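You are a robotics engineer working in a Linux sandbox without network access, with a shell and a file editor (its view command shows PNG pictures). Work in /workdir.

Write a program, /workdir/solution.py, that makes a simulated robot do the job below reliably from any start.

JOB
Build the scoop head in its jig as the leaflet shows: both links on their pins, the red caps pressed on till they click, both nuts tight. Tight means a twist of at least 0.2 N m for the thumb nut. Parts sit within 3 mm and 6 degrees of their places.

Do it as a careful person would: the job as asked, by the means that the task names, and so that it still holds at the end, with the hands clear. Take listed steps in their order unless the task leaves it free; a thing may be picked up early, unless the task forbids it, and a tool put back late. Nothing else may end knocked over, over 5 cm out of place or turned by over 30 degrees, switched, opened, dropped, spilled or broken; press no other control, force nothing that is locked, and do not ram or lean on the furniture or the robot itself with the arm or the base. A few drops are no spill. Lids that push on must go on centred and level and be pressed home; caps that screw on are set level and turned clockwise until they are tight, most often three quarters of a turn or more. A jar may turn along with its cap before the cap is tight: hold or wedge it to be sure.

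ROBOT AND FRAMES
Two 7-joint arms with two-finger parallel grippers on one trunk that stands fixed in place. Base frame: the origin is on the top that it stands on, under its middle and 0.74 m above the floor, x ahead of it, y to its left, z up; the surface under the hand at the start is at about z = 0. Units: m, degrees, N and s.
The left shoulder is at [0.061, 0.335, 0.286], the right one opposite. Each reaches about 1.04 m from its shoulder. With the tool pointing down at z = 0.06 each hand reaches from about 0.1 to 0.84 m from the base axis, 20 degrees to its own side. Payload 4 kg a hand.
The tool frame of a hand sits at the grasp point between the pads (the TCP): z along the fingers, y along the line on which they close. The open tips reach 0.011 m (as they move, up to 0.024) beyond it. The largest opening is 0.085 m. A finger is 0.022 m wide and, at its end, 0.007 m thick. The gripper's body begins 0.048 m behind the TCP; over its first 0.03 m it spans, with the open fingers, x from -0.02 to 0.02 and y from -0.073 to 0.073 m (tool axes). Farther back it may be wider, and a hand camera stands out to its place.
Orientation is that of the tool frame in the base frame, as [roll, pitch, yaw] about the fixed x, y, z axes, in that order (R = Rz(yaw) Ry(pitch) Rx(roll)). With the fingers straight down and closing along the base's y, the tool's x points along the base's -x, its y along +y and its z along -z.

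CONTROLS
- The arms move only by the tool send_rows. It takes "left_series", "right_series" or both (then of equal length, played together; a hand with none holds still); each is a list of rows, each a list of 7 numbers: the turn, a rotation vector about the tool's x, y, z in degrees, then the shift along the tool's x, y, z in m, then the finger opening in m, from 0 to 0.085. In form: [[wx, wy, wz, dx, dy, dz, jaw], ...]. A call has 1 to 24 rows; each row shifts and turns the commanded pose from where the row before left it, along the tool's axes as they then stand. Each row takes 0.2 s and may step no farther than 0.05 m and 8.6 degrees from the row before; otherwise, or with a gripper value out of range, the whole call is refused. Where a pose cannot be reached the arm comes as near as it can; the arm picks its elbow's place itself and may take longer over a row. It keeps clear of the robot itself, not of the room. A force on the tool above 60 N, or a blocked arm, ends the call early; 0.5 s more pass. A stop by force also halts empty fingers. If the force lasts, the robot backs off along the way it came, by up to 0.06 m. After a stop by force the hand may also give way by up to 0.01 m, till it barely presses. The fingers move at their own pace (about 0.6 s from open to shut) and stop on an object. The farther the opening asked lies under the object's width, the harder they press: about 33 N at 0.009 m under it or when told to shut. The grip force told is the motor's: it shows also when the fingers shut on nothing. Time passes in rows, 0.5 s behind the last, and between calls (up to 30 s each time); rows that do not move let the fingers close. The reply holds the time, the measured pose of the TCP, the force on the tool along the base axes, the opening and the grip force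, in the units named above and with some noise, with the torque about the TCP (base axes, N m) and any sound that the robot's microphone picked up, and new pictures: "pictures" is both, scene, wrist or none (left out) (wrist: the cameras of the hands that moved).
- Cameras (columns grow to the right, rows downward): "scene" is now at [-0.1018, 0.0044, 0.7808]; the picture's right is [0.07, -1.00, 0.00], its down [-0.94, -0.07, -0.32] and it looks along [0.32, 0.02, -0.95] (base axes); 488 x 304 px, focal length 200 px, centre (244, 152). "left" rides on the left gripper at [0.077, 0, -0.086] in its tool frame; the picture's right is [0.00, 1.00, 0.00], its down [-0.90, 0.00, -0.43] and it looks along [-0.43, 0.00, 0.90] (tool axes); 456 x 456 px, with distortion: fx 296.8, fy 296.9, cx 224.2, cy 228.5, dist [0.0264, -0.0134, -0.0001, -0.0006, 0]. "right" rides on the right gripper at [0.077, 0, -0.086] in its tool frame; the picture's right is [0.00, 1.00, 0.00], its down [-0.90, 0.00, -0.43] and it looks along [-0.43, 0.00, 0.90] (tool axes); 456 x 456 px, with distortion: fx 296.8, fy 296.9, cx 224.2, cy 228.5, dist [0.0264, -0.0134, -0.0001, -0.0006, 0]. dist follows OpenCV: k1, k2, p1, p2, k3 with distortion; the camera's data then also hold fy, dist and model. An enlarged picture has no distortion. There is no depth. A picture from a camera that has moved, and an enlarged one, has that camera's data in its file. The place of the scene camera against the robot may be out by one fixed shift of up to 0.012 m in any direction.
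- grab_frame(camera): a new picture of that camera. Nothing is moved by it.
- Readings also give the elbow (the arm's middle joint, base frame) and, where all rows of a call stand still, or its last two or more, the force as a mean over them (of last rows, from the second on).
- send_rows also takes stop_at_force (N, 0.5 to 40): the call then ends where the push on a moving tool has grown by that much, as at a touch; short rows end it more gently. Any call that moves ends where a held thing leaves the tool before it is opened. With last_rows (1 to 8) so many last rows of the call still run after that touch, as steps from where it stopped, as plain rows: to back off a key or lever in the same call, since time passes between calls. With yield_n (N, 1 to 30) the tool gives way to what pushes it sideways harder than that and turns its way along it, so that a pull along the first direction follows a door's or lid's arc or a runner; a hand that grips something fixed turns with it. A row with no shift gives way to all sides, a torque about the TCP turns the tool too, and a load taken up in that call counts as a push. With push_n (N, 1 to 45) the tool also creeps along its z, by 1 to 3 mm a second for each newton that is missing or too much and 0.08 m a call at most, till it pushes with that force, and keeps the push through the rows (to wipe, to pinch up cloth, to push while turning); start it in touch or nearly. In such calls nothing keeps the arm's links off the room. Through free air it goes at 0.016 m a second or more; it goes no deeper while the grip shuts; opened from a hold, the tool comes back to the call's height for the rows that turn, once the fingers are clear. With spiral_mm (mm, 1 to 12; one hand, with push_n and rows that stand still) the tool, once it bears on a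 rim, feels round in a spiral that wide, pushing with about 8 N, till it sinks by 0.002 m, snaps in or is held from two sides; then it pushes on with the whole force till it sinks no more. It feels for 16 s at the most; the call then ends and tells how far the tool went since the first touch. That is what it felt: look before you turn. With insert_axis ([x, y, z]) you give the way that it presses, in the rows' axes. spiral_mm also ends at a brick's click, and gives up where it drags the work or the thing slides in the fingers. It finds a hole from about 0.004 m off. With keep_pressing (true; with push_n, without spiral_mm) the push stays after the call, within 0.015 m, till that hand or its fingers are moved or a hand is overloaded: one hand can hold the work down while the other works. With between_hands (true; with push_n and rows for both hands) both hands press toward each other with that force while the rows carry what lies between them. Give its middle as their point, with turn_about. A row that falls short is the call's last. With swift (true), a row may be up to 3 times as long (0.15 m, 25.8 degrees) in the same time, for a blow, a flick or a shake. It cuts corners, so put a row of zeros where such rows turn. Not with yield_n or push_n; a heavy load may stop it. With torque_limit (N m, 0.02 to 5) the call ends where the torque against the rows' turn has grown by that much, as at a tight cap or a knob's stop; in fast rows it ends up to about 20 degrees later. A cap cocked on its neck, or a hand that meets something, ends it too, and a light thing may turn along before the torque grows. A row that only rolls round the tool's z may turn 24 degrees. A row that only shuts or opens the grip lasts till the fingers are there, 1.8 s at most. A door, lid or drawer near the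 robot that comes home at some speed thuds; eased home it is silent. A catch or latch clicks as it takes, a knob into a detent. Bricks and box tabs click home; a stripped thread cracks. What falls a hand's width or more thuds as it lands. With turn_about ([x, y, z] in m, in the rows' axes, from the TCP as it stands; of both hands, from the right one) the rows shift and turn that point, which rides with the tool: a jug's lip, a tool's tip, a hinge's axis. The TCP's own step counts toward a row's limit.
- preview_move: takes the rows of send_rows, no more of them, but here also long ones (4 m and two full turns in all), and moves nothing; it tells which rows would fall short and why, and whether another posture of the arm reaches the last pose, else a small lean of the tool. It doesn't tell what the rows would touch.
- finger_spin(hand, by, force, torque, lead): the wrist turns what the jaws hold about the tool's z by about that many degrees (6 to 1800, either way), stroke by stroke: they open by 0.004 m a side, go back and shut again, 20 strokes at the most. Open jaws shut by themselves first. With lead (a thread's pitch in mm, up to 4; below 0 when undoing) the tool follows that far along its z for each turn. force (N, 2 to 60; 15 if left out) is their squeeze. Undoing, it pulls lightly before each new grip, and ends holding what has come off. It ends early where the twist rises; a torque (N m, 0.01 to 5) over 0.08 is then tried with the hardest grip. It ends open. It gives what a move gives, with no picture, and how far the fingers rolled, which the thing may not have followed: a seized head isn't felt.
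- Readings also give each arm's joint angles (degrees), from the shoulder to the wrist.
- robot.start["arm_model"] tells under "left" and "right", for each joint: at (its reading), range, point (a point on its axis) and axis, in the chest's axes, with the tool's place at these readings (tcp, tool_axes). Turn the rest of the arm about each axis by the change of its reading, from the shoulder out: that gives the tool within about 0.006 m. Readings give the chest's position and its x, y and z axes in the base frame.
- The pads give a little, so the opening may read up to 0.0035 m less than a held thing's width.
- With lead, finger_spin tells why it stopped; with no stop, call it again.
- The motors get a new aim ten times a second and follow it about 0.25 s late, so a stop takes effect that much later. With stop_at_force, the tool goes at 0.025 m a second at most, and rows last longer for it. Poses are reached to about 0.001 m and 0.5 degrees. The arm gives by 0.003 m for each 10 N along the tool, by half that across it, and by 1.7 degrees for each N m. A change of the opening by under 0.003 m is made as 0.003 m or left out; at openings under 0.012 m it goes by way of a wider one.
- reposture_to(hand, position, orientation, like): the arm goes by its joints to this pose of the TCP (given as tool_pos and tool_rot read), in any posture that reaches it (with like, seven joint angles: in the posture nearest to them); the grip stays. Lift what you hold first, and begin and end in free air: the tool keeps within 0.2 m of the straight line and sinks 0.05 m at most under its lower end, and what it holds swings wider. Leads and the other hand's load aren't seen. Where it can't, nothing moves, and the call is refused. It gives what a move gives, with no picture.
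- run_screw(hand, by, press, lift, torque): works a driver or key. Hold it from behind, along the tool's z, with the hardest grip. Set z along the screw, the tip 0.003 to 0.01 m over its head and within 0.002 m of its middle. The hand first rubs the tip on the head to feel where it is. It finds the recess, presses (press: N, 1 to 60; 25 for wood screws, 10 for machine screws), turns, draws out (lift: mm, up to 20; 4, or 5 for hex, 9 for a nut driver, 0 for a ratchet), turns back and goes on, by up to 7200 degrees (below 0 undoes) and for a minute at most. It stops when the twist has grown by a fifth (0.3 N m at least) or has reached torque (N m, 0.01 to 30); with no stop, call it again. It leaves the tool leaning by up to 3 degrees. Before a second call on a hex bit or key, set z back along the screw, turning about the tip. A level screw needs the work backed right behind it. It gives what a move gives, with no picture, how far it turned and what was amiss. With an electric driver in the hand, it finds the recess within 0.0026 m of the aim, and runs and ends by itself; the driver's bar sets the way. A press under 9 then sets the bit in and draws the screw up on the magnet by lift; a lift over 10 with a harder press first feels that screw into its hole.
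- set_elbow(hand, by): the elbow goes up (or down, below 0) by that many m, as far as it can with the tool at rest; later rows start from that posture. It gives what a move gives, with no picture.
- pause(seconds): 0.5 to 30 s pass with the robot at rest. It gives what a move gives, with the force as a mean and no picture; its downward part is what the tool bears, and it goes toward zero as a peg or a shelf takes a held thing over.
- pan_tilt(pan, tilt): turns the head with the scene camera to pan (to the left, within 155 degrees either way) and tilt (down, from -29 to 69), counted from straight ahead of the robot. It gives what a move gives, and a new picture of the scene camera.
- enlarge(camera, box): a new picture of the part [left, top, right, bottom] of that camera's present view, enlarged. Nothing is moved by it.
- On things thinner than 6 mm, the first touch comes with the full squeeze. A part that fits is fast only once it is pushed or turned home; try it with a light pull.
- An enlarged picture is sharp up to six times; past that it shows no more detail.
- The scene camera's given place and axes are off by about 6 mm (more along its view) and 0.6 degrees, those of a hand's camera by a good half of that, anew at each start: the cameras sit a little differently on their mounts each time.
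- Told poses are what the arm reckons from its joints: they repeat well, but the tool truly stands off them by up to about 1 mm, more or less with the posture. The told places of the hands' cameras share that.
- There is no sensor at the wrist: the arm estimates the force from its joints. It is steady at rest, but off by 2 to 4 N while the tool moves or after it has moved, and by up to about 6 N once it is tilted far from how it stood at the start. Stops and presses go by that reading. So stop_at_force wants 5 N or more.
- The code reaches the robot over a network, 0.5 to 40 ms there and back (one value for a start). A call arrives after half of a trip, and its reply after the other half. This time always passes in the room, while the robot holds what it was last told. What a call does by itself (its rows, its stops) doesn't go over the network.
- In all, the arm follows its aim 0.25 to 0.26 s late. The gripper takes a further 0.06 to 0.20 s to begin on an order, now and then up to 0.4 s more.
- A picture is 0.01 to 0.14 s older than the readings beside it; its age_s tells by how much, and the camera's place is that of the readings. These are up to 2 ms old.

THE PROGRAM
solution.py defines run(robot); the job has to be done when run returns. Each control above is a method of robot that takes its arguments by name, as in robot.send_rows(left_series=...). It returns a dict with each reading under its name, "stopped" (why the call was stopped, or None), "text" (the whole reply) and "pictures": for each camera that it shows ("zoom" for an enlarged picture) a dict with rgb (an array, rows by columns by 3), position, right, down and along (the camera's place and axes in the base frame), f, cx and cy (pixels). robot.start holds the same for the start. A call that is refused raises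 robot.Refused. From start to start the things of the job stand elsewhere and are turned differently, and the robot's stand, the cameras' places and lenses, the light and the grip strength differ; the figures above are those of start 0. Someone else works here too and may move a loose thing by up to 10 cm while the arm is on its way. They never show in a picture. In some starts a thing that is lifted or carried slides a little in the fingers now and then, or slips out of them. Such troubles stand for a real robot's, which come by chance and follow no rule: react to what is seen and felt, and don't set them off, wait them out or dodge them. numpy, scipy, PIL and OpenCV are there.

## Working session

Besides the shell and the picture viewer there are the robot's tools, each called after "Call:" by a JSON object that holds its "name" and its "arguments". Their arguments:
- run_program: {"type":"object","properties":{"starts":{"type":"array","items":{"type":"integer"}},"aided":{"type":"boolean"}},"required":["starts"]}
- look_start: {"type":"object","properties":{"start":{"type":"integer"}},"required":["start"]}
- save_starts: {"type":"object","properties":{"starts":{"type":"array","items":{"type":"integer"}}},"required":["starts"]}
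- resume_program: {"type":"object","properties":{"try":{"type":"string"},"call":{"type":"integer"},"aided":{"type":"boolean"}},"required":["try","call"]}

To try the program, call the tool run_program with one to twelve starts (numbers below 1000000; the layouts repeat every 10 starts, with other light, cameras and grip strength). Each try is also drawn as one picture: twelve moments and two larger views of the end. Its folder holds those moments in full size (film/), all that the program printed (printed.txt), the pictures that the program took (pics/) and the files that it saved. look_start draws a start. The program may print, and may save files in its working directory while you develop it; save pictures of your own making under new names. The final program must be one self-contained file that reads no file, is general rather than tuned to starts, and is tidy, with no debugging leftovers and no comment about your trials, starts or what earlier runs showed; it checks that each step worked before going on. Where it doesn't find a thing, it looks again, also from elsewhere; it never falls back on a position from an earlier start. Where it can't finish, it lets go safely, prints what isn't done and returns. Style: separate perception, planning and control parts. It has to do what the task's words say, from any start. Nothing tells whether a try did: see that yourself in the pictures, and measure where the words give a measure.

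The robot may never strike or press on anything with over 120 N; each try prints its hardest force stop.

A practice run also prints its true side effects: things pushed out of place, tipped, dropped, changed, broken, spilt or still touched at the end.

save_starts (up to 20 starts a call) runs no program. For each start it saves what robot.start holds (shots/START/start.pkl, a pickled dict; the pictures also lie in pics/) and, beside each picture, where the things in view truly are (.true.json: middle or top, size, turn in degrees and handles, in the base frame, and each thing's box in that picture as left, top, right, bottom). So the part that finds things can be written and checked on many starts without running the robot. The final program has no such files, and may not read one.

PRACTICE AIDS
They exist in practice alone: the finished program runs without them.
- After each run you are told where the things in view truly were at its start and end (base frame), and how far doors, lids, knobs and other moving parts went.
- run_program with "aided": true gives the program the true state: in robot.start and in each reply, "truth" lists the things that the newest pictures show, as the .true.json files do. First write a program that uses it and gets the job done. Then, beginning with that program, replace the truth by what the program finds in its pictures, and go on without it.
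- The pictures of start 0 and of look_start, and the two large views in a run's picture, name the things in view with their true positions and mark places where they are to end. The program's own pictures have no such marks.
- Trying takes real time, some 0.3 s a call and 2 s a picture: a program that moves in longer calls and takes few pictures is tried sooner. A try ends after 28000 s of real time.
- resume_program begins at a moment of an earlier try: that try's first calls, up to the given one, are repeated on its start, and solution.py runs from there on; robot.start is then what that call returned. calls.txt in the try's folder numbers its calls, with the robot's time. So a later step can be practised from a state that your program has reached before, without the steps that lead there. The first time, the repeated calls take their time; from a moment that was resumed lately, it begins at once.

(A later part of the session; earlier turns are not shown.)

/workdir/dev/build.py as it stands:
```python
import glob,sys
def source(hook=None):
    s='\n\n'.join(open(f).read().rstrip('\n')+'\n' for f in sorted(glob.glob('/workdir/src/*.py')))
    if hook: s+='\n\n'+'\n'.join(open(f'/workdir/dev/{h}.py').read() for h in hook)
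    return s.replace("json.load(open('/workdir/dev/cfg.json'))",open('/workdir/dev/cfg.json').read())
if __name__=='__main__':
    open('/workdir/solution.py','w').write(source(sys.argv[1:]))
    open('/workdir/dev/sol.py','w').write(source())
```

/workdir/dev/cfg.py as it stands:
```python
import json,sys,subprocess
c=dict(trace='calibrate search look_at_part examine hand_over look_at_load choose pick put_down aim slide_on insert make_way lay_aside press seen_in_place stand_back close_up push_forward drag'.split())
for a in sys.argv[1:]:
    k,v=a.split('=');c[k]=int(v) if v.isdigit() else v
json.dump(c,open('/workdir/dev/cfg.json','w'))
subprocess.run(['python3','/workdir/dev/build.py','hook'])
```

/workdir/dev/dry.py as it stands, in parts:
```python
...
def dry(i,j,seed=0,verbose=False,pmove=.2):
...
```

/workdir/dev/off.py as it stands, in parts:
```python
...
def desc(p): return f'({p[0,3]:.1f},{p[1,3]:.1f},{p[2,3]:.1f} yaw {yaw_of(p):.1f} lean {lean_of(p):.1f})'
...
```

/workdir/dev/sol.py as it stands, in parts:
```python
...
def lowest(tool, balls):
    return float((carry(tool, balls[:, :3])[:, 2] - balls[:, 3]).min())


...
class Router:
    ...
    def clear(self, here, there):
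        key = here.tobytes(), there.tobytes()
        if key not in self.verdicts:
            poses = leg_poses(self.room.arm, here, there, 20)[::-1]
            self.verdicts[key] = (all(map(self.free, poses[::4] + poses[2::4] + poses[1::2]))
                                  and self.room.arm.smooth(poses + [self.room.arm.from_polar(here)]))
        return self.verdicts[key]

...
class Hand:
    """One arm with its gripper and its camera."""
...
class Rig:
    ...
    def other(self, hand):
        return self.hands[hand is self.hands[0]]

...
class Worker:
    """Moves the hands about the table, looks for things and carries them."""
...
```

```bash
cd /workdir; sed -n 175,480p src/50_planning.py
```

```text
class Hold:
    """A way to hold a part."""
    pose: np.ndarray    # of the tool, in the part's frame
    width: float
    cost: float
    rest: np.ndarray    # of the part on the table, when it is let go


LEANS = [0] + [sign * lean for lean in (15, 25, 35, 45, 55, 62) for sign in (1, -1)]
HANDOVER_PLAY, STAND_OFF = 16.0, shift(z=-70)


def pinch(point, yaw, lean, rise, width):
    """The tool's pose with a point between the pads, `rise` above their lowest corner."""
    tip = tip_reach(width)
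    x, z = 0.0, tip - rise
    if lean:
        # The middle of the level line across the pad.
        s, c = math.sin(math.radians(abs(lean))), math.cos(math.radians(lean))
        along_tip = min(2 * PAD_HALF_WIDTH, rise / s)
        x, z = np.sign(lean) * (PAD_HALF_WIDTH - along_tip / 2), tip - (2 * rise - along_tip * s) / c / 2
    return shift(*point) @ turn(2, yaw) @ turn(1, lean) @ DOWN @ shift(-x, 0, -z)


def holds(shape, grips, leans):
    """The ways to hold a part that stands upright; the tool leans about its closing axis."""
    spots = [(grip, spot) for grip in grips for spot in grip.spots]
    for (rank, (grip, spot)), lean in itertools.product(enumerate(spots), leans):
        for yaw in grip.yaws if shape.symmetry else [0]:
            pose = pinch((*spot, grip.top - 0.4 * grip.depth), yaw, lean, 0.6 * grip.depth, grip.width)
            if clear_of(shape, pose, [grip.width + (3 if grip is shape.grip else 8)]):
                cost = 4 * rank + abs(lean) / 2 + 8 * (grip is not shape.grip) + 3 * (yaw and shape in JAWS.values())
                yield Hold(pose, grip.width, cost, np.eye(4))


def clamps(shape):
    """Where the fingers can shut on a part however it lies: a point, their closing line and the width."""
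    for grip in shape.grips:
        for (x, y), side in itertools.product(grip.spots * (grip.yaws == ACROSS), (1, -1)[:1 + bool(shape.symmetry)]):
            for z in {round(grip.top - 4.5), round(grip.top / 2), round(min(grip.top / 2, 6))}:
                yield (x, y, z), (0, side, 0), grip.width
            for edge in (1, -1) if shape.symmetry else [0]:
                yield (x, y + edge * (grip.width / 2 - 5), grip.top / 2), (0, 0, side), grip.top


def clear_of(shape, pose, openings):
    """Whether the hand, at this pose in a part's frame, can open that far without touching the part."""
    hand = carry_balls(pose, np.concatenate([PALM, *map(finger_balls, openings)]))
    return (shape.solids.distance(hand[:, :3]) - hand[:, 3]).min() > 0


def rest_for(part, pose, width, turning):
    """How to put down a toppled part that is held like that, and the cost of it; or None.

    If it is to be turned, it is stood up if it can be. Else a round part is laid on its side, and any other
    stays as it was.
    """
    shape = part.shape
    for tilt in ((0,) if shape.symmetry else (0, 90, -90)) * turning:
        rest = tipped(shape, turn(1, tilt))
        lean, fall = 180 - lean_of(rest @ pose), max(0.0, 0.5 - lowest(rest @ pose, finger_balls(width)))
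        if lean < 57 and lowest(rest @ pose, PALM) > 22 and fall < 7:
            return raised(rest, fall), lean ** 2 / 200 + fall + 60 * bool(tilt)
    if shape.symmetry or not turning:
        return tipped(shape, shift(*shape.centre - part.centre) @ part.pose), 60
    return None


def righting_holds(part, turning):
    """The ways to take a toppled part."""
    shape = part.shape
    floor = max(0.0, carry(part.pose, shape.corners)[:, 2].min())
    for (point, line, width), lean, depth in itertools.product(clamps(shape), LEANS, (6, 3)):
        x, y, z = part.pose[:3, :3] @ line
        if abs(z) > 0.8:
            continue
        roll = math.degrees(math.asin(z))
        frame = flat(*carry(part.pose, point), math.degrees(math.atan2(-x, y))) @ turn(0, roll)
        fingers = np.r_[finger_balls(width), finger_balls(width + 12)]
        rise = depth + min(0.0, lowest(frame @ pinch((0, 0, 0), 0, lean, depth, width), fingers) - floor - 1.5)
        pose = inv(part.pose) @ frame @ pinch((0, 0, 0), 0, lean, rise, width)
        if rise > (-1 if shape.symmetry else 1.5) and clear_of(shape, pose, (width + 3, width + HANDOVER_PLAY)):
            if ending := rest_for(part, pose, width, turning):
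                cost = (lean ** 2 + 3 * roll ** 2) / 200 + 2 * (6 - rise) + math.dist(point, shape.centre) / 10
                yield Hold(pose, width, cost + ending[1], ending[0])


def same_turns(shape):
    """The turns that leave a part as it was."""
    return [turn(2, yaw) for yaw in range(0, 360, shape.symmetry or 15)]


def landing_ease(room, tool, opening, least_gap):
    """How well the hand can come down the last few centimetres to this pose, or below 0."""
    hand = hand_balls(opening)
    ease = room.groping_ease(tool, hand)
    if ease < 0:
        return ease
    return min(ease, 15, 5 * (min(room.low_clearance(raised(tool, by), hand) for by in (0, 8, 20, 40)) - least_gap))


@dataclass(eq=False)
class Plan:
    """A part, the arm that takes it and how, and the pose that the part is to be given."""
    part: Thing
    arm: ArmModel
    spin: np.ndarray
    hold: Hold
    opening: float
    merit: float = 0.0
    goal: np.ndarray = None
    direct: bool = True     # whether the goal is the seat, or a better place to take the part from
    onward: Hold = None     # how the other hand takes the part over, if the goal is in the air

    @property
    def grasp(self):
        return self.part.pose @ self.spin @ self.hold.pose

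    @property
    def hover(self):
        """The pose above the grasp with the fingertips just clear of the part."""
        top = carry(self.part.pose, self.part.shape.corners)[:, 2].max()
        return lifted(self.grasp, finger_balls(self.opening), top + 10)

    @property
    def delivery(self):
        return self.goal @ self.hold.pose


def merit_of(room, plan):
    """How good a grasp is, or None if the hand gets to it neither from above nor from the side."""
    hand, grasp = hand_balls(plan.opening), plan.grasp
    misses = sum(much_alike(miss, grasp) for miss in room.misses)
    ease = landing_ease(room, grasp, plan.opening, 1.0)
    if ease <= 0 or misses > 2:
        return None
    overhead = room.ease(lifted(grasp, hand), hand)
    if overhead <= 0 and (room.groping_ease(plan.hover, hand) <= 0 or not way_up(room, plan.hover, hand)):
        return None
    return (min(ease, max(overhead, 0)) + 3 * min(room.ease(grasp, hand), 0) + (plan.opening - plan.hold.width) / 2
            - plan.hold.cost - 12 * misses)


def grasps(room, part, ways):
    """The plans with which this arm can take a part where it lies. Each way is a turn of the part and a hold."""
    for spin, hold in ways:
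        for play in (12, 6):
            plan = Plan(part, room.arm, spin, hold, hold.width + play)
            if (merit := merit_of(room, plan)) is not None:
                yield replace(plan, merit=merit)
                break


def varied(plans):
    """The plans by merit, without those whose grasp is much like that of a better one."""
    kept = []
    for plan in sorted(plans, key=lambda plan: -plan.merit):
        if not any(much_alike(plan.grasp, grasp) for grasp in kept):
            kept.append(plan.grasp)
            yield plan


def all_ways(part, turning=True):
    """The ways to take a part, however it lies; a toppled one is to be turned, or only to be moved."""
    shape = part.shape
    if not part.toppled:
        return list(itertools.product(same_turns(shape), holds(shape, shape.grips, LEANS)))
    level = turn(2, 0 if shape.symmetry else math.degrees(math.atan2(part.pose[2, 1], part.pose[2, 0])))
    flips = [np.eye(4), shape.half_turns[0]][:1 + shape.reversible]
    spins = [level @ spin @ flip for spin in same_turns(shape)[::2] for flip in flips]
    return [(spin, hold) for spin in spins for hold in righting_holds(Thing(shape, part.pose @ spin), turning)]


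def placings(room, shape, place, hold, play, least_gap):
    """The poses in which a held part can be put down there, each with its ease, the best first.

    A round part may be turned in any way.
    """
    hand, found = np.r_[hand_balls(hold.width + play), carry_balls(inv(hold.pose), shape.balls)], []
    for spin in same_turns(shape)[:1 if shape.symmetry else None]:
        pose = place @ spin @ hold.rest
        tool = pose @ hold.pose
        ease = room.ease(lifted(tool, hand), hand)
        if ease > 0 and (ease := min(ease, landing_ease(room, tool, hold.width + play, least_gap))) > 0:
            found.append((ease + 0.05 * room.arm.slack(tool), pose))
    return sorted(found, key=lambda item: -item[0])


def seatings(room, shape, seat):
    """The upright holds with which this arm can seat a part, each with the part's pose for it."""
    return [(replace(hold, cost=hold.cost - ease), goal) for hold in holds(shape, [shape.grip], [0])
            for ease, goal in placings(room, shape, seat, hold, 1, -0.6)[:1]]


def direct_plans(room, part, ways):
    """The ways for this arm to take a part from above and put it straight in its seat."""
    for hold, goal in [] if part.toppled else ways:
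        for plan in grasps(room, part, itertools.product(same_turns(part.shape), [hold])):
            yield replace(plan, goal=goal)


def free_poses(scene, part, near):
    """Poses on the bare table with room all round the part; those near a point and far from the edge first."""
    shape = part.shape
    own = (part.solids.distance(scene.cells + (0, 0, part.centre[2])) < 25) & (part in scene.loose)
    taken = cKDTree(scene.cells[~(scene.bare | own & scene.seen) | (scene.table.inset(scene.cells) < 40), :2])
    things = solids_of([thing for thing in scene.loose if thing is not part] + scene.assembly() + scene.backdrop())
    outline = shape.balls[::3, :3] * (1, 1, 0)
    spots = scene.cells[taken.query(scene.cells[:, :2])[0] > 38][::3]
    costs = np.hypot(*(spots - near)[:, :2].T) + 3 * np.maximum(SAFE_INSET - scene.table.inset(spots), 0)
    for spot in spots[np.argsort(costs)]:
        for yaw in range(0, shape.symmetry or 1, 30):
            pose = flat(*spot, yaw) @ shift(*-shape.centre[:2])
            points = carry(pose, outline)
            if taken.query(points[:, :2])[0].min() > 28 and things.distance(points + (0, 0, 4)).min() > 30:
                yield pose


def meetings(giver, taker, shape, hold):
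    """Upright holds by which the taker can get a part from the giver, each with a pose in the air for that."""
    def sweep(way):
        return np.concatenate([carry_balls(way.pose @ shift(z=-back), hand_balls(way.width + HANDOVER_PLAY))
                               for back in (0, 20, 40)])

    def ease(pose, onward):
        sides = [(room, pose @ way.pose @ off, hand_balls(way.width + HANDOVER_PLAY))
                 for room, way in ((giver, hold), (taker, onward)) for off in (np.eye(4), STAND_OFF)]
        slack = min(room.arm.slack(tool) for room, tool, _ in sides)
        if slack < 10:
            return slack - 10
        limbs = ball_gap(*(room.arm.limb_balls(tool) for room, tool, _ in sides[::2]))
        return min(slack, limbs - 60, *(room.clearance(tool, hand) for room, tool, hand in sides))

    x, y, _ = taker.arm.shoulder - giver.arm.shoulder
    frames = [flat(ahead, 0, 230, math.degrees(math.atan2(y, x)) + yaw) @ turn(1, pitch) @ turn(0, roll)
              for ahead, yaw, pitch, roll in itertools.product((280, 400, 520), (0, 30, -30), (0, 25, -25), ALL_ROUND)]
    grips = [grip for grip in shape.grips if grip.yaws == ACROSS]
    for onward in sorted(holds(shape, grips, LEANS[:9]), key=lambda onward: onward.cost):
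        balls = sweep(onward)
        if ball_gap(sweep(hold), balls) > 8 and (shape.solids.distance(balls[:, :3]) - balls[:, 3]).min() > 2:
            facing = np.eye(4)
            facing[:3, :3] = Rotation.align_vectors([(1, 0, 0)], [(hold.pose - onward.pose)[:3, 2]])[0].as_matrix()
            poses = [frame @ facing @ shift(*-(hold.pose + onward.pose)[:3, 3] / 2) for frame in frames]
            eases = [ease(pose, onward) for pose in poses]
            if max(eases) > 5:
                yield onward, poses[np.argmax(eases)]


def staging_plans(rooms, scene, part, handy, turning):
    """Ways to move a part to a place at which one of the arms can take it by one of its `handy` holds."""
    shape, ways = part.shape, all_ways(part, turning)
    options = [(room, plan) for room in rooms for plan in itertools.islice(varied(grasps(room, part, ways)), 4)]

    def good_place(pose):
        return any(plan.merit + plan.hold.cost > 18 for room, best in zip(rooms, handy)
                   for plan in grasps(room, Thing(shape, pose), itertools.product(same_turns(shape), best[:2])))

    def goals(room, hold):
        """Where to put the part; if it does not stand there yet, a second move has to be able to turn it there."""
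        lying = Thing(shape, tipped(shape, hold.rest))
        second = sorted(all_ways(lying) if lying.toppled else [], key=lambda way: way[1].cost)
        second = [way for way in second if lean_of(way[1].rest) < max(1, lean_of(lying.pose) - 60)][:6]
        for place in places:
            for ease, goal in placings(room, shape, place, hold, 8, 4):
                if ease > 5 and (not lying.toppled or any(
                        any(grasps(either, Thing(shape, tipped(shape, goal)), second)) for either in rooms)):
                    yield goal
                    break

    near = (2 * scene.jig.centre + part.centre) / 3
    places = list(itertools.islice(filter(good_place, free_poses(scene, part, near)), 40)) if options else []
    for room, plan in options:
        if shape.symmetry and lean_of(plan.hold.rest) > 1:
            endings = itertools.islice(meetings(room, rooms[room is rooms[0]], shape, plan.hold), 1)
        else:
            endings = ((None, goal) for goal in itertools.islice(goals(room, plan.hold), 2))
        for onward, goal in endings:
            yield replace(plan, goal=goal, direct=False, onward=onward)


def drags(rooms, scene, part):
    """Ways to slide a part out to where it can be taken: an arm, the pose of its shut fingers on top, and a shift."""
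    def pressing_poses():
        for lean, yaw in itertools.product(LEANS[:9], range(0, 360, 30)):
            tool = pinch(part.centre, yaw, lean, 0.1, 0)
            while not clear_of(part.shape, inv(part.pose) @ tool, [0]):
                tool = raised(tool, 1)
            yield tool

    things, corners = solids_of(scene.surroundings(part) + scene.backdrop()), carry(part.pose, part.shape.corners)
    least_inset, shares = min(80, scene.table.inset(part.centre)), np.array([0, 0.1, 0.3, 0.6, 1])
    presses = [(room, tool) for tool in pressing_poses() for room in rooms if landing_ease(room, tool, 0, 1) > 0]
    for way in at_height(np.concatenate([circle(0, 0, reach, 12) for reach in (20, 40, 80)]), 0):
        moved = Thing(part.shape, shift(*way) @ part.pose)
        gaps = [things.distance(corners + (0, 0, 3) + share * way).min() for share in shares]
        if (min(gaps) > min(0, gaps[0] - 0.5) and scene.table.inset(moved.centre) >= least_inset
                and any(any(grasps(room, moved, all_ways(moved))) for room in rooms)):
            for room, tool in presses:
                if (all(landing_ease(room, shift(*share * way) @ tool, 0, 1) > 0 for share in shares)
                        and way_up(room, tool, hand_balls(0))):
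                    yield room.arm, tool, way


def can_carry(room, plan):
    """Whether the hand gets to the part, up with it and over to the goal."""
    hand = np.r_[hand_balls(plan.hold.width), carry_balls(inv(plan.hold.pose), plan.part.shape.balls)]
```

```bash
cd /workdir; ls runs | tail -12; cat dev/ar.sh; dev/ar.sh 051*113* "no way was found for the right" 14 3 1 2>&1 | cut -c1-220 | head -60
```

```text
049_start103
050_start101
051_start110
051_start111
051_start112
051_start113
051_start114
051_start115
051_start116
051_start117
051_start118
051_start119
#!/bin/bash
# ar.sh RUN PATTERN BEFORE AFTER [NTH]
L=$(ls -d /workdir/runs/$1*/ | head -1)log.txt; n=$(grep -n "$2" $L | sed -n "${5:-1}p" | cut -d: -f1)
sed -n "$((n-$3)),$((n+$4))p" $L | grep -v 'pause\|search \|calibrate' | sed 's/| [a-z]* joints allow a turn about the tool.s z of: \[[^]]*\]/|/; s/ [0-9]*s t=[0-9]*\]/]/' | cut -c1-${W:-220}
[208] look_at_part right 
[209]   . send_rows r 10  [106.2 164.3 141.5] [-160.8   -1.6   78.9] w 18.0 F [0.8 1.5 0.2] |
[210]   . send_rows r 9  [101.6 154.4 138.5] [-179.9  -20.1  150. ] w 18.0 F [-0.7  0.7 -0.3] |
[211]   . reposture_to r   [101.7 154.3 138.2] [-179.9  -20.3  149.9] w 18.0 F [-0.7  0.8  0.7] | 
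[213]   update 0.1 s board 70,-171,-3; cap -105,-109,-0; link 72,-226,15; nut 148,-186,-0; cover 555,71,-0; nut 663,50,0; cap 747,14,-0; board 797,-102,1; link 793,-161,15; slider 54,182,0
[214]     fit_loose slider [214] (5.7,199.5,0.2 yaw 160.4 lean 0.0) d [ 0.    0.02 -0.06 -0.02 -0.08 -0.02] sup 0.97
[214] choose  (-49.0,0.0,52.0 yaw 0.0 lean 0.0) right
[214]   choose -> right slider at (5.7,199.5,0.2 yaw 160.4 lean 0.0) grasp (52.8,182.8,26.1 yaw 160.4 lean 180.0) open 38.2 merit 36 direct True onward False rest 0 goal (376.1,-73.5,52.2 yaw -0.1 lean 0.1) 0.1s
[214] pick right  
[214] make_way left 
[214]   make_way -> False 0.5s
[214] make_way left 
[214]   make_way -> False 0.5s
[214]   !! Trouble no way was found for the right arm
[214] === STEP slider
```

```bash
cd /workdir; sed -n 478,600p src/50_planning.py; W=230 dev/ar.sh 051*113* "the left arm fell short" 16 3 1 2>&1 | head -40
```

```text
def can_carry(room, plan):
    """Whether the hand gets to the part, up with it and over to the goal."""
    hand = np.r_[hand_balls(plan.hold.width), carry_balls(inv(plan.hold.pose), plan.part.shape.balls)]
    way = way_up(room, plan.hover, hand_balls(plan.opening)) and way_up(room, raised(plan.grasp, 8), hand)
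    return way is not None and find_route(room, way[-1], lifted(plan.delivery, hand), hand, False) is not None


# ---- where to look from, and where to wait ----------------------------------

def sight_line(slant):
    """A direction in the tool's frame in which the camera looks past the fingers."""
    return turn(1, -slant)[:3, 2]


def look_pose(mount, target, distance, attitude, slant):
    """The tool's pose from which the camera sees the target, `slant` away from along the tool."""
    return shift(*target) @ attitude @ shift(*-(mount[:3, 3] + distance * sight_line(slant)))


def attitudes(yaw_step, leans):
    """Attitudes of the tool, each leaning this much toward four sides."""
    for lean, yaw in itertools.product(leans, range(0, 360, yaw_step)):
        for axis, sign in itertools.product((0, 1), (1, -1)) if lean else [(0, 1)]:
            yield turn(2, yaw) @ turn(axis, sign * lean) @ DOWN


def sees(room, tool, mount, points, hand):
    """Which of the points the camera sees from there."""
    camera = tool @ mount
    seen = carry(inv(camera), points)
    inside = (abs(seen[:, :2]).max(1) < 0.68 * seen[:, 2]) & (seen[:, 2] < 480)
    balls = np.r_[room.balls, room.column, carry_balls(tool, hand[hand[:, 2] > -80][::4] + (0, 0, 0, 4))]
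    inside[inside] = ~(balls_hide(balls, camera[:3, 3], points[inside]) | room.tall.grown(4 - room.margin).hide(
        camera[:3, 3], points[inside]))
    return inside


def viewpoints(room, mount, hand, points, distance, candidates, slant=15.0):
    """Those of the candidate attitudes, as poses, from which the arm can safely look at the points."""
    for attitude in candidates:
        tool = lifted(look_pose(mount, points.mean(0), distance, attitude, slant), hand)
        if room.ease(tool, hand) > 3 and sees(room, tool, mount, points, hand).mean() > 0.8:
            yield tool


def look_attitudes(wish, points, screens, earlier):
    """Attitudes to look at some points from: near the wished one, but across the earlier lines of sight."""
    def cost(attitude):
        sight = carry(attitude, sight_line(15))
        spread = math.degrees(math.acos(min(1.0, max([0.7] + [sight @ ray / np.linalg.norm(ray) for ray in earlier]))))
        hidden = screens.hide(points.mean(0) - 225 * sight, points).mean()
        return angle_between(wish, attitude) / (1 + len(earlier)) + 180 - lean_of(attitude) - 4 * spread + 200 * hidden

    return sorted([shift(*-wish[:3, 3]) @ wish, *attitudes(30, (0, 20, 40))], key=cost)


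def spread_out(poses, count):
    """Some of the poses, with attitudes as unlike as can be."""
    chosen = poses[:1]
    while len(chosen) < min(count, len(poses)):
        chosen.append(max(poses, key=lambda pose: min(angle_between(pose, other) for other in chosen)
                          - 0.7 * (180 - lean_of(pose))))
    return chosen


def search_view(room, mount, hand, cells):
    """The pose from which this arm sees most of these cells, and which of them it sees."""
    best = None, np.zeros(len(cells), bool)
    for target in cells[::max(1, len(cells) // 14)]:
        for tool in viewpoints(room, mount, hand, target[None], 330, attitudes(60, (0, 25)), 10):
            seen = sees(room, tool, mount, cells, hand)
            seen[seen] = ~room.low.hide((tool @ mount)[:3, 3], cells[seen])
            if seen.sum() > best[1].sum():
                best = tool, seen
    return best


def waiting_poses(room, tool, hand, sweep, jig):
    """Poses that keep this arm clear of some balls, the best for staying out of the way first."""
    arm, now = room.arm, room.arm.to_polar(tool)
    rated = []
    stations = (290, 260), (290, 340), (400, 340), (210, 440), (480, 330), (560, 350)
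    for bearing, (radius, height), spin in itertools.product(range(-160, 161, 20), stations, (0, 90, -90)):
        pose = arm.from_polar([bearing, radius, height, 0, 0, spin])
        ease = room.ease(pose, hand)
        if ease > 5 and (gap := ball_gap(arm.body(pose, bulk(hand)), sweep)) > 25:
            rated.append((min(gap, 150) + min(apart(pose, jig), 520) / 3 + 3 * min(ease, 25)
                          - abs(bearing - now[0]) / 3 - abs(spin - now[5]) / 15, bearing, pose))
    rated.sort(key=lambda item: -item[0])
    return [pose for index, (_, bearing, pose) in enumerate(rated)
            if bearing not in [item[1] for item in rated[:index]]]
[911] === STEP cover
[911] choose  (0.0,0.0,71.0 yaw 0.0 lean 0.0)
[911]   choose -> right cover at (490.0,63.3,-1.8 yaw -172.4 lean 0.2) grasp (555.5,72.1,21.4 yaw 7.6 lean 179.8) open 57.8 merit 37 direct True onward False rest 0 goal (425.7,-73.5,70.7 yaw -0.3 lean 0.0) 0.1s
[911] look_at_part right 
[912]   . send_rows r 5  [553.7  30.8 140.1] [-160.3    0.4    0. ] w 20.0 F [-0.4  0.9  0.2] |
[914]   update 0.1 s board -258,344,0; nut 51,-265,9; cover -12,336,-1; nut 148,-185,-0; board 67,-168,-2; nut 151,-164,7; board 797,-103,-1; cover 554,72,-1; nut 663,51,-0
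[915]     fit_loose cover [915] (488.9,63.1,-0.9 yaw -172.3 lean 0.0) d [-0.08 -0.07  0.2  -0.18  0.16 -0.15] sup 0.89
[915] choose  (0.0,0.0,71.0 yaw 0.0 lean 0.0) right
[915]   choose -> right cover at (488.9,63.1,-0.9 yaw -172.3 lean 0.0) grasp (554.3,72.0,22.4 yaw 7.7 lean 180.0) open 57.8 merit 37 direct True onward False rest 0 goal (425.7,-73.5,70.7 yaw -0.3 lean 0.0) 0.1s
[915] pick right  
[915] make_way left 
[916]   . send_rows l 13  [281.2 -12.  423.8] [-173.9    0.2   -0.7] w 17.6 F [1.1 2.9 1.3] | left hand out of reach, approached as far as the arm can: row 10 (row 10: the arm would meet the other arm; short by 0.025 m and 6.0 deg
[916]   !! Trouble the left arm fell short on its way
[916] === STEP cover
```

```bash
cd /workdir/dev; cat > dry_low2.py <<'EOF'
import dry as D, sol, sys
from off import *
_fly=sol.Hand.fly;_mw=sol.Worker.make_way;_rt=sol.Worker.route
log=[]
def fly(s,route,room):
    P=[s.tool]+[p for l in route for p in l]
    H=[lowest(p,s.outline) for p in P]
    if s.held and max(H)>150:
        print('HIGH',s.name,s.held.shape.name,f'{max(H):.0f} n={len(H)}',desc(P[0]),'->',desc(P[-1]),'other',desc(s.rig.other(s).tool),log[-6:])
    log.clear()
    return _fly(s,route,room)
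def mw(s,h,sw):
    r=_mw(s,h,sw);log.append(f'make_way {h.name} {r}');return r
def rt(s,h,g,as_if_alone=False,thorough=True):
    r=_rt(s,h,g,as_if_alone,thorough);log.append(f'route {h.name[0]} alone={as_if_alone} th={thorough} {r is not None}');return r
sol.Hand.fly=fly;sol.Worker.make_way=mw;sol.Worker.route=rt
def f(a): D.dry(*a)
from multiprocessing import Pool
with Pool(2) as p: p.map(f,[(i,i,int(s)) for s in sys.argv[1:] for i in range(10)],1)
EOF
timeout 560 python3 dry_low2.py 0 1 2>&1 | cut -c1-420
```

```text
0 0 0 OK  sim 379 cpu 9 staged 0.0 narrow 0 ho 0   
1 1 0 OK  sim 406 cpu 18 staged 2.0 narrow 0 ho 0   
2 2 0 OK  sim 436 cpu 21 staged 2.0 narrow 0 ho 0   
HIGH right cap 394 n=39 (-108.3,-111.5,34.9 yaw 120.0 lean 179.8) -> (434.6,-45.7,139.4 yaw -0.1 lean 179.4) other (586.2,138.5,350.0 yaw 70.0 lean 180.0) ['make_way left True']
3 3 0 OK  sim 446 cpu 29 staged 3.0 narrow 0 ho 0   
4 4 0 OK  sim 420 cpu 20 staged 2.0 narrow 0 ho 0   
6 6 0 OK  sim 386 cpu 18 staged 1.0 narrow 0 ho 0   
5 5 0 OK  sim 527 cpu 35 staged 5.0 narrow 0 ho 0   
7 7 0 OK  sim 468 cpu 34 staged 3.0 narrow 0 ho 0   
8 8 0 OK  sim 467 cpu 27 staged 3.5 narrow 0 ho 0   
0 0 1 OK  sim 374 cpu 9 staged 0.0 narrow 0 ho 0   
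9 9 0 OK  sim 463 cpu 23 staged 2.5 narrow 0 ho 0   
1 1 1 OK  sim 475 cpu 29 staged 3.0 narrow 0 ho 0   
2 2 1 OK  sim 455 cpu 25 staged 3.0 narrow 0 ho 0   
4 4 1 OK  sim 425 cpu 24 staged 3.0 narrow 0 ho 0   
HIGH right cap 394 n=39 (-108.3,-111.5,34.9 yaw 120.0 lean 179.8) -> (434.6,-45.7,139.4 yaw -0.1 lean 179.4) other (586.2,138.5,350.0 yaw 70.0 lean 180.0) ['make_way left True']
3 3 1 OK  sim 445 cpu 28 staged 3.0 narrow 0 ho 0   
6 6 1 OK  sim 385 cpu 17 staged 1.0 narrow 0 ho 0   
5 5 1 OK  sim 495 cpu 31 staged 4.0 narrow 0 ho 0   
7 7 1 OK  sim 558 cpu 37 staged 5.0 narrow 0 ho 0   
8 8 1 OK  sim 470 cpu 27 staged 3.5 narrow 0 ho 0   
9 9 1 OK  sim 454 cpu 23 staged 2.5 narrow 0 ho 0   
```

```bash
cd /workdir; python3 dev/cfg.py cap=1500; tail -5 solution.py | cut -c1-200
```

```text
        else: job.run()
    except Halt: print('halt')
    except Exception:
        log(traceback.format_exc()); print(traceback.format_exc()[-500:])
    print('calls',_N[0],'real',round(time.time()-_T0),'sim',_LAST.get('time'))
```

Call:
{"name": "run_program", "arguments": {"starts": [120,121,122,123,124,125,126,127,128,129]}}

```text
start 120: the program ran to its end; ended at 1089 s after 615 calls; force stops 0; side effects: none; picture: runs/052_start120/film.png
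truly, at the start (base frame, m): scoop jaw middle [0.278, 0.311, 0.029], turned -98.0 degrees; scoop jaw middle [0.003, -0.108, 0.029], turned -117.0 degrees; link middle [0.212, -0.262, 0.019], turned -94.0 degrees; slider middle [0.367, 0.056, 0.009], turned -160.0 degrees; cover plate middle [0.258, -0.123, 0.004], turned -117.0 degrees; pin cap middle [0.336, 0.169, 0.007], turned -156.0 degrees; thumb nut middle [0.394, 0.396, 0.009], turned -18.0 degrees; pin cap middle [0.236, -0.092, 0.015], turned 13.0 degrees; thumb nut middle [0.413, -0.381, 0.009], turned -111.0 degrees; scoop leaflet middle [0.559, 0.092, 0.133], turned -94.0 degrees; insulating tape middle [0.622, 0.545, 0.01], turned -90.0 degrees; parts board middle [0.181, 0.483, 0.009], turned -70.0 degrees; parts board middle [0.269, -0.265, 0.009], turned -94.0 degrees; tape measure middle [0.68, 0.88, 0.033], turned -65.0 degrees
truly, at the end (base frame, m): scoop jaw middle [0.203, 0.033, 0.051], turned 0.0 degrees; link middle [0.203, 0.086, 0.066], turned -110.0 degrees; scoop jaw middle [0.25, 0.033, 0.051], turned -1.0 degrees; link middle [0.251, 0.086, 0.066], turned -70.0 degrees; slider middle [0.227, 0.171, 0.061], turned 0.0 degrees; cover plate middle [0.227, 0.142, 0.075], turned 0.0 degrees; pin cap middle [0.263, 0.053, 0.078], turned -156.0 degrees; thumb nut middle [0.227, 0.2, 0.088], turned 102.0 degrees; pin cap middle [0.191, 0.054, 0.078], turned 27.0 degrees; thumb nut middle [0.227, 0.15, 0.088], turned 101.0 degrees; safety goggles middle [0.592, -0.365, 0.037], turned -105.0 degrees; scoop leaflet middle [0.559, 0.092, 0.133], turned -94.0 degrees; parts board middle [0.181, 0.483, 0.009], turned -70.0 degrees; parts board middle [0.269, -0.265, 0.009], turned -94.0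 degrees
left jaw: the left jaw does not lie as it did
back bush: no way was found to take the bush
The scoop head is built.
calls 615 real 1313 sim 1089.2

start 121: the program ran to its end; ended at 1228 s after 719 calls; force stops 0; side effects: none; picture: runs/052_start121/film.png
truly, at the start (base frame, m): scoop jaw middle [0.166, 0.031, 0.029], turned -156.0 degrees; link middle [0.278, 0.171, 0.019], turned -93.0 degrees; scoop jaw middle [0.372, -0.411, 0.029], turned -93.0 degrees; bush middle [0.337, -0.637, 0.018], turned -8.0 degrees; link middle [0.215, -0.586, 0.019], turned -91.0 degrees; slider middle [0.343, 0.007, 0.009], turned -2.0 degrees; cover plate middle [0.187, -0.446, 0.004], turned -65.0 degrees; thumb nut middle [0.291, 0.048, 0.009], turned 79.0 degrees; pin cap middle [0.139, -0.594, 0.007], turned 149.0 degrees; thumb nut middle [0.131, -0.522, 0.009], turned -133.0 degrees; parts board middle [0.272, -0.587, 0.009], turned -91.0 degrees; scoop leaflet middle [0.554, -0.211, 0.133], turned -93.0 degrees; parts board middle [0.335, 0.168, 0.009], turned -93.0 degrees; insulating tape middle [0.622, 0.245, 0.01], turned -90.0 degrees
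truly, at the end (base frame, m): scoop jaw middle [0.205, -0.267, 0.051], turned 2.0 degrees; link middle [0.252, -0.213, 0.066], turned -70.0 degrees; scoop jaw middle [0.251, -0.267, 0.051], turned 1.0 degrees; link middle [0.204, -0.214, 0.066], turned -110.0 degrees; slider middle [0.227, -0.129, 0.061], turned 0.0 degrees; cover plate middle [0.227, -0.158, 0.075], turned 0.0 degrees; pin cap middle [0.264, -0.246, 0.078], turned -20.0 degrees; thumb nut middle [0.227, -0.15, 0.088], turned 23.0 degrees; thumb nut middle [0.227, -0.1, 0.088], turned 105.0 degrees; scoop leaflet middle [0.554, -0.211, 0.133], turned -93.0 degrees; parts board middle [0.335, 0.168, 0.009], turned -93.0 degrees; parts board middle [0.272, -0.587, 0.009], turned -91.0 degrees
slider: the slider does not lie as it did
back nut: the nut is not where it seemed to be
The scoop head is built.
calls 719 real 1489 sim 1228.2

start 122: the program ran to its end; ended at 1371 s after 783 calls; force stops 0; side effects: none; picture: runs/052_start122/film.png
truly, at the start (base frame, m): scoop jaw middle [0.369, 0.064, 0.029], turned -102.0 degrees; bush middle [0.281, 0.421, 0.01], turned 164.0 degrees; link middle [0.45, 0.474, 0.019], turned -113.0 degrees; scoop jaw middle [0.278, -0.036, 0.029], turned -78.0 degrees; slider middle [0.201, 0.324, 0.009], turned -14.0 degrees; cover plate middle [0.11, -0.079, 0.004], turned -166.0 degrees; pin cap middle [0.483, 0.167, 0.007], turned -125.0 degrees; thumb nut middle [0.466, 0.231, 0.009], turned -167.0 degrees; thumb nut middle [0.269, -0.209, 0.009], turned 109.0 degrees; scoop leaflet middle [0.514, -0.047, 0.133], turned -131.0 degrees; parts board middle [0.502, 0.452, 0.009], turned -113.0 degrees
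truly, at the end (base frame, m): scoop jaw middle [0.169, 0.09, 0.051], turned -42.0 degrees; bush middle [0.302, 0.193, 0.061], turned 26.0 degrees; link middle [0.205, 0.129, 0.066], turned -154.0 degrees; scoop jaw middle [0.202, 0.058, 0.051], turned -42.0 degrees; link middle [0.239, 0.096, 0.066], turned 66.0 degrees; slider middle [0.281, 0.173, 0.061], turned -45.0 degrees; cover plate middle [0.261, 0.151, 0.075], turned -45.0 degrees; pin cap middle [0.225, 0.065, 0.078], turned 118.0 degrees; thumb nut middle [0.267, 0.158, 0.088], turned 32.0 degrees; pin cap middle [0.173, 0.114, 0.078], turned 69.0 degrees; thumb nut middle [0.302, 0.193, 0.088], turned 127.0 degrees; scoop leaflet middle [0.514, -0.047, 0.133], turned -131.0 degrees; parts board middle [0.502, 0.452, 0.009], turned -113.0 degrees; safety goggles middle [0.16, -0.465, 0.037], turned -150.0 degrees
front bush: no way was found to take the bush
right cap: the left arm fell short on its way
The scoop head is built.
calls 783 real 1802 sim 1371.2

start 123: the program ran to its end; ended at 1312 s after 729 calls; force stops 0; side effects: none; picture: runs/052_start123/film.png
truly, at the start (base frame, m): scoop jaw middle [0.269, -0.201, 0.029], turned 71.0 degrees; link middle [0.07, -0.224, 0.019], turned 4.0 degrees; scoop jaw middle [0.571, -0.206, 0.029], turned 73.0 degrees; bush middle [0.913, -0.175, 0.01], turned 119.0 degrees; link middle [0.8, -0.159, 0.019], turned 3.0 degrees; slider middle [0.053, 0.182, 0.009], turned -109.0 degrees; cover plate middle [0.554, 0.072, 0.004], turned -82.0 degrees; thumb nut middle [0.147, -0.186, 0.013], turned -91.0 degrees; pin cap middle [0.749, 0.018, 0.007], turned -41.0 degrees; thumb nut middle [0.662, 0.052, 0.009], turned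 161.0 degrees; scoop leaflet middle [0.436, 0.238, 0.133], turned -1.0 degrees; parts board middle [0.797, -0.102, 0.009], turned 3.0 degrees
truly, at the end (base frame, m): scoop jaw middle [0.467, -0.095, 0.051], turned 91.0 degrees; link middle [0.414, -0.097, 0.066], turned 160.0 degrees; scoop jaw middle [0.467, -0.049, 0.051], turned 91.0 degrees; link middle [0.414, -0.049, 0.066], turned 21.0 degrees; slider middle [0.33, -0.073, 0.061], turned 90.0 degrees; cover plate middle [0.359, -0.073, 0.075], turned 90.0 degrees; pin cap middle [0.446, -0.036, 0.078], turned -58.0 degrees; thumb nut middle [0.3, -0.073, 0.088], turned -105.0 degrees; pin cap middle [0.447, -0.108, 0.078], turned -11.0 degrees; thumb nut middle [0.35, -0.073, 0.088], turned -6.0 degrees; parts board middle [0.066, -0.167, 0.009], turned 4.0 degrees; scoop leaflet middle [0.433, 0.232, 0.133], turned 0.0 degrees
The scoop head is built.
calls 729 real 1677 sim 1311.6

start 124: the program ran to its end; ended at 1407 s after 775 calls; force stops 0; side effects: none; picture: runs/052_start124/film.png
truly, at the start (base frame, m): scoop jaw middle [0.112, 0.07, 0.029], turned -9.0 degrees; bush middle [0.36, 0.099, 0.01], turned -44.0 degrees; link middle [0.186, 0.291, 0.019], turned -85.0 degrees; scoop jaw middle [0.246, -0.319, 0.029], turned 84.0 degrees; slider middle [0.201, 0.168, 0.009], turned -100.0 degrees; cover plate middle [0.351, -0.182, 0.004], turned 10.0 degrees; pin cap middle [0.305, 0.088, 0.007], turned -5.0 degrees; thumb nut middle [0.312, 0.267, 0.017], turned 102.0 degrees; scoop leaflet middle [0.526, 0.019, 0.133], turned -82.0 degrees; parts board middle [0.243, 0.297, 0.009], turned -85.0 degrees; insulating tape middle [0.622, 0.345, 0.01],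 turned -90.0 degrees
truly, at the end (base frame, m): scoop jaw middle [0.204, -0.167, 0.051], turned 0.0 degrees; bush middle [0.227, -0.05, 0.061], turned -90.0 degrees; link middle [0.251, -0.114, 0.066], turned 111.0 degrees; scoop jaw middle [0.251, -0.167, 0.051], turned 0.0 degrees; link middle [0.202, -0.114, 0.066], turned -110.0 degrees; slider middle [0.226, -0.03, 0.061], turned 0.0 degrees; cover plate middle [0.228, -0.059, 0.075], turned 0.0 degrees; pin cap middle [0.263, -0.146, 0.078], turned -20.0 degrees; thumb nut middle [0.227, -0.05, 0.088], turned -154.0 degrees; pin cap middle [0.191, -0.146, 0.078], turned 174.0 degrees; thumb nut middle [0.227, 0.0, 0.088], turned -145.0 degrees; scoop leaflet middle [0.526, 0.019, 0.133], turned -82.0 degrees; parts board middle [0.243, 0.297, 0.009], turned -85.0 degrees
back nut: the nut does not lie as it did
back nut: the nut is not where it seemed to be
The scoop head is built.
calls 775 real 1752 sim 1407.0

start 125: the program ran to its end; ended at 1666 s after 957 calls; force stops 0; side effects: none; picture: runs/052_start125/film.png
truly, at the start (base frame, m): scoop jaw middle [0.126, 0.122, 0.029], turned -114.0 degrees; link middle [0.309, 0.21, 0.019], turned -110.0 degrees; scoop jaw middle [0.067, -0.501, 0.029], turned -55.0 degrees; slider middle [0.324, 0.009, 0.009], turned -36.0 degrees; cover plate middle [0.257, -0.409, 0.004], turned -107.0 degrees; thumb nut middle [0.391, 0.142, 0.017], turned 73.0 degrees; pin cap middle [0.35, -0.335, 0.007], turned -122.0 degrees; thumb nut middle [0.28, -0.615, 0.017], turned -169.0 degrees; scoop leaflet middle [0.528, -0.14, 0.133], turned -98.0 degrees; safety goggles middle [0.592, -0.665, 0.037], turned -105.0 degrees;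 parts board middle [0.272, -0.617, 0.009], turned -84.0 degrees; parts board middle [0.362, 0.19, 0.009], turned -110.0 degrees
truly, at the end (base frame, m): scoop jaw middle [0.205, -0.267, 0.051], turned 2.0 degrees; link middle [0.251, -0.214, 0.066], turned -69.0 degrees; scoop jaw middle [0.251, -0.267, 0.051], turned 1.0 degrees; link middle [0.203, -0.214, 0.066], turned -110.0 degrees; slider middle [0.227, -0.13, 0.061], turned 0.0 degrees; cover plate middle [0.227, -0.16, 0.075], turned 0.0 degrees; thumb nut middle [0.227, -0.15, 0.088], turned -92.0 degrees; thumb nut middle [0.227, -0.1, 0.088], turned -38.0 degrees; insulating tape middle [0.622, 0.245, 0.01], turned -90.0 degrees; parts board middle [0.362, 0.19, 0.009], turned -110.0 degrees; scoop leaflet middle [0.528, -0.14, 0.133], turned -98.0 degrees; tape measure middle [0.68, 0.58, 0.033], turned -65.0 degrees
back nut: the nut slipped out
The scoop head is built.
calls 957 real 2136 sim 1666.2

start 126: the program ran to its end; ended at 1056 s after 592 calls; force stops 0; side effects: none; picture: runs/052_start126/film.png
truly, at the start (base frame, m): scoop jaw middle [0.193, -0.293, 0.029], turned -15.0 degrees; link middle [0.09, 0.097, 0.019], turned -42.0 degrees; scoop jaw middle [0.337, -0.377, 0.029], turned 138.0 degrees; bush middle [0.439, -0.309, 0.01], turned -180.0 degrees; link middle [0.52, -0.532, 0.019], turned -75.0 degrees; slider middle [0.096, -0.098, 0.009], turned -3.0 degrees; cover plate middle [0.481, -0.352, 0.004], turned -41.0 degrees; thumb nut middle [0.174, 0.031, 0.009], turned -98.0 degrees; pin cap middle [0.665, -0.251, 0.007], turned -30.0 degrees; thumb nut middle [0.503, -0.342, 0.017], turned 32.0 degrees; scoop leaflet middle [0.553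, -0.012, 0.133], turned -34.0 degrees; parts board middle [0.575, -0.517, 0.009], turned -75.0 degrees
truly, at the end (base frame, m): scoop jaw middle [0.333, -0.257, 0.051], turned 46.0 degrees; link middle [0.295, -0.219, 0.066], turned -65.0 degrees; scoop jaw middle [0.366, -0.224, 0.051], turned 45.0 degrees; link middle [0.329, -0.185, 0.066], turned -25.0 degrees; slider middle [0.252, -0.143, 0.061], turned 46.0 degrees; cover plate middle [0.273, -0.164, 0.075], turned 45.0 degrees; pin cap middle [0.36, -0.2, 0.078], turned -46.0 degrees; thumb nut middle [0.267, -0.158, 0.088], turned -156.0 degrees; pin cap middle [0.31, -0.251, 0.078], turned 30.0 degrees; thumb nut middle [0.231, -0.122, 0.088], turned 33.0 degrees; insulating tape middle [0.267, 0.401, 0.01], turned -45.0 degrees; parts board middle [0.128, 0.139, 0.009], turned -42.0 degrees; scoop leaflet middle [0.553, -0.012, 0.133], turned -34.0 degrees
The scoop head is built.
calls 592 real 1375 sim 1055.8

start 127: the program ran to its end; ended at 1277 s after 714 calls; force stops 0; side effects: none; picture: runs/052_start127/film.png
truly, at the start (base frame, m): scoop jaw middle [0.332, 0.041, 0.029], turned -120.0 degrees; bush middle [0.412, 0.033, 0.01], turned 109.0 degrees; link middle [0.197, 0.209, 0.019], turned -76.0 degrees; scoop jaw middle [0.093, -0.572, 0.029], turned 12.0 degrees; link middle [0.19, -0.58, 0.019], turned -90.0 degrees; slider middle [0.149, 0.033, 0.009], turned -60.0 degrees; cover plate middle [0.367, -0.319, 0.004], turned -175.0 degrees; thumb nut middle [0.062, 0.182, 0.009], turned -118.0 degrees; pin cap middle [0.458, -0.492, 0.007], turned -134.0 degrees; thumb nut middle [0.301, -0.74, 0.009], turned -120.0 degrees; scoop leaflet middle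 [0.539, -0.148, 0.133], turned -90.0 degrees; parts board middle [0.247, -0.58, 0.009], turned -90.0 degrees; insulating tape middle [0.622, 0.245, 0.01], turned -90.0 degrees; safety goggles middle [0.592, -0.665, 0.037], turned -105.0 degrees
truly, at the end (base frame, m): scoop jaw middle [0.203, -0.267, 0.051], turned -1.0 degrees; bush middle [0.227, -0.151, 0.061], turned -161.0 degrees; link middle [0.251, -0.213, 0.066], turned -70.0 degrees; scoop jaw middle [0.25, -0.267, 0.051], turned -1.0 degrees; link middle [0.203, -0.213, 0.066], turned 69.0 degrees; slider middle [0.227, -0.129, 0.061], turned 0.0 degrees; cover plate middle [0.227, -0.159, 0.075], turned 0.0 degrees; pin cap middle [0.19, -0.246, 0.078], turned -116.0 degrees; thumb nut middle [0.227, -0.1, 0.088], turned 125.0 degrees; pin cap middle [0.263, -0.246, 0.078], turned -90.0 degrees; thumb nut middle [0.227, -0.15, 0.088], turned -122.0 degrees; scoop leaflet middle [0.539, -0.148, 0.133], turned -90.0 degrees; parts board middle [0.252, 0.224, 0.009], turned -76.0 degrees
front nut: the nut does not lie as it did
The scoop head is built.
calls 714 real 1583 sim 1277.0

start 128: the program ran to its end; ended at 1041 s after 568 calls; force stops 0; side effects: none; picture: runs/052_start128/film.png
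truly, at the start (base frame, m): scoop jaw middle [0.04, -0.129, 0.029], turned 23.0 degrees; link middle [0.275, 0.292, 0.019], turned -62.0 degrees; scoop jaw middle [0.191, -0.275, 0.029], turned -100.0 degrees; bush middle [0.336, -0.301, 0.01], turned -4.0 degrees; slider middle [0.338, 0.115, 0.009], turned 80.0 degrees; cover plate middle [0.22, -0.358, 0.004], turned -87.0 degrees; thumb nut middle [0.13, 0.16, 0.009], turned -119.0 degrees; pin cap middle [0.325, -0.369, 0.007], turned -42.0 degrees; thumb nut middle [0.407, -0.204, 0.009], turned -8.0 degrees; scoop leaflet middle [0.549, -0.17, 0.133], turned -90.0 degrees; safety goggles middle [0.592, -0.565, 0.037], turned -105.0 degrees; parts board middle [0.325, 0.319, 0.009], turned -62.0 degrees; insulating tape middle [0.622, 0.345, 0.01], turned -90.0 degrees
truly, at the end (base frame, m): scoop jaw middle [0.203, -0.167, 0.051], turned -1.0 degrees; link middle [0.251, -0.114, 0.066], turned -70.0 degrees; scoop jaw middle [0.249, -0.167, 0.051], turned -2.0 degrees; link middle [0.203, -0.113, 0.066], turned 69.0 degrees; slider middle [0.228, -0.03, 0.061], turned 0.0 degrees; cover plate middle [0.227, -0.059, 0.075], turned 0.0 degrees; pin cap middle [0.263, -0.147, 0.078], turned 22.0 degrees; thumb nut middle [0.227, -0.05, 0.088], turned 124.0 degrees; pin cap middle [0.19, -0.146, 0.078], turned 19.0 degrees; thumb nut middle [0.227, 0.0, 0.088], turned -28.0 degrees; parts board middle [0.325, 0.319, 0.009], turned -62.0 degrees; scoop leaflet middle [0.549, -0.17, 0.133], turned -90.0 degrees; insulating tape middle [0.622, 0.345, 0.01], turned -90.0 degrees; roller middle [0.384, 0.785, 0.021], turned -90.0 degrees; roller cradle middle [0.315, 0.785, 0.012], turned -90.0 degrees
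The scoop head is built.
calls 568 real 1245 sim 1040.5

start 129: the program ran to its end; ended at 1172 s after 739 calls; force stops 0; side effects: none; picture: runs/052_start129/film.png
truly, at the start (base frame, m): scoop jaw middle [0.37, 0.183, 0.029], turned 21.0 degrees; scoop jaw middle [0.112, 0.115, 0.029], turned -170.0 degrees; link middle [0.176, -0.302, 0.019], turned -86.0 degrees; slider middle [0.436, 0.428, 0.009], turned -35.0 degrees; cover plate middle [0.33, -0.065, 0.004], turned -82.0 degrees; pin cap middle [0.325, 0.335, 0.007], turned 81.0 degrees; thumb nut middle [0.226, 0.35, 0.009], turned -146.0 degrees; pin cap middle [0.435, -0.212, 0.007], turned -172.0 degrees; thumb nut middle [0.309, -0.346, 0.017], turned -69.0 degrees; scoop leaflet middle [0.565, 0.1, 0.133], turned -84.0 degrees; insulating tape middle [0.622, 0.545, 0.01], turned -90.0 degrees; parts board middle [0.234, 0.502, 0.009], turned -79.0 degrees
truly, at the end (base frame, m): scoop jaw middle [0.203, 0.033, 0.051], turned -1.0 degrees; link middle [0.203, 0.087, 0.066], turned 69.0 degrees; scoop jaw middle [0.249, 0.033, 0.051], turned -2.0 degrees; link middle [0.251, 0.086, 0.066], turned 109.0 degrees; slider middle [0.228, 0.17, 0.061], turned 0.0 degrees; cover plate middle [0.227, 0.141, 0.075], turned 0.0 degrees; pin cap middle [0.19, 0.054, 0.078], turned 21.0 degrees; thumb nut middle [0.227, 0.15, 0.088], turned 115.0 degrees; thumb nut middle [0.227, 0.2, 0.088], turned -17.0 degrees; parts board middle [0.234, 0.502, 0.009], turned -79.0 degrees; scoop leaflet middle [0.565, 0.1, 0.133], turned -84.0 degrees; insulating tape middle [0.622, 0.545, 0.01], turned -90.0 degrees
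left link: the slider has slipped back
cover: the cover does not lie as it did
cover: the cover shifted in the fingers
The scoop head is built.
calls 739 real 1528 sim 1172.5
```

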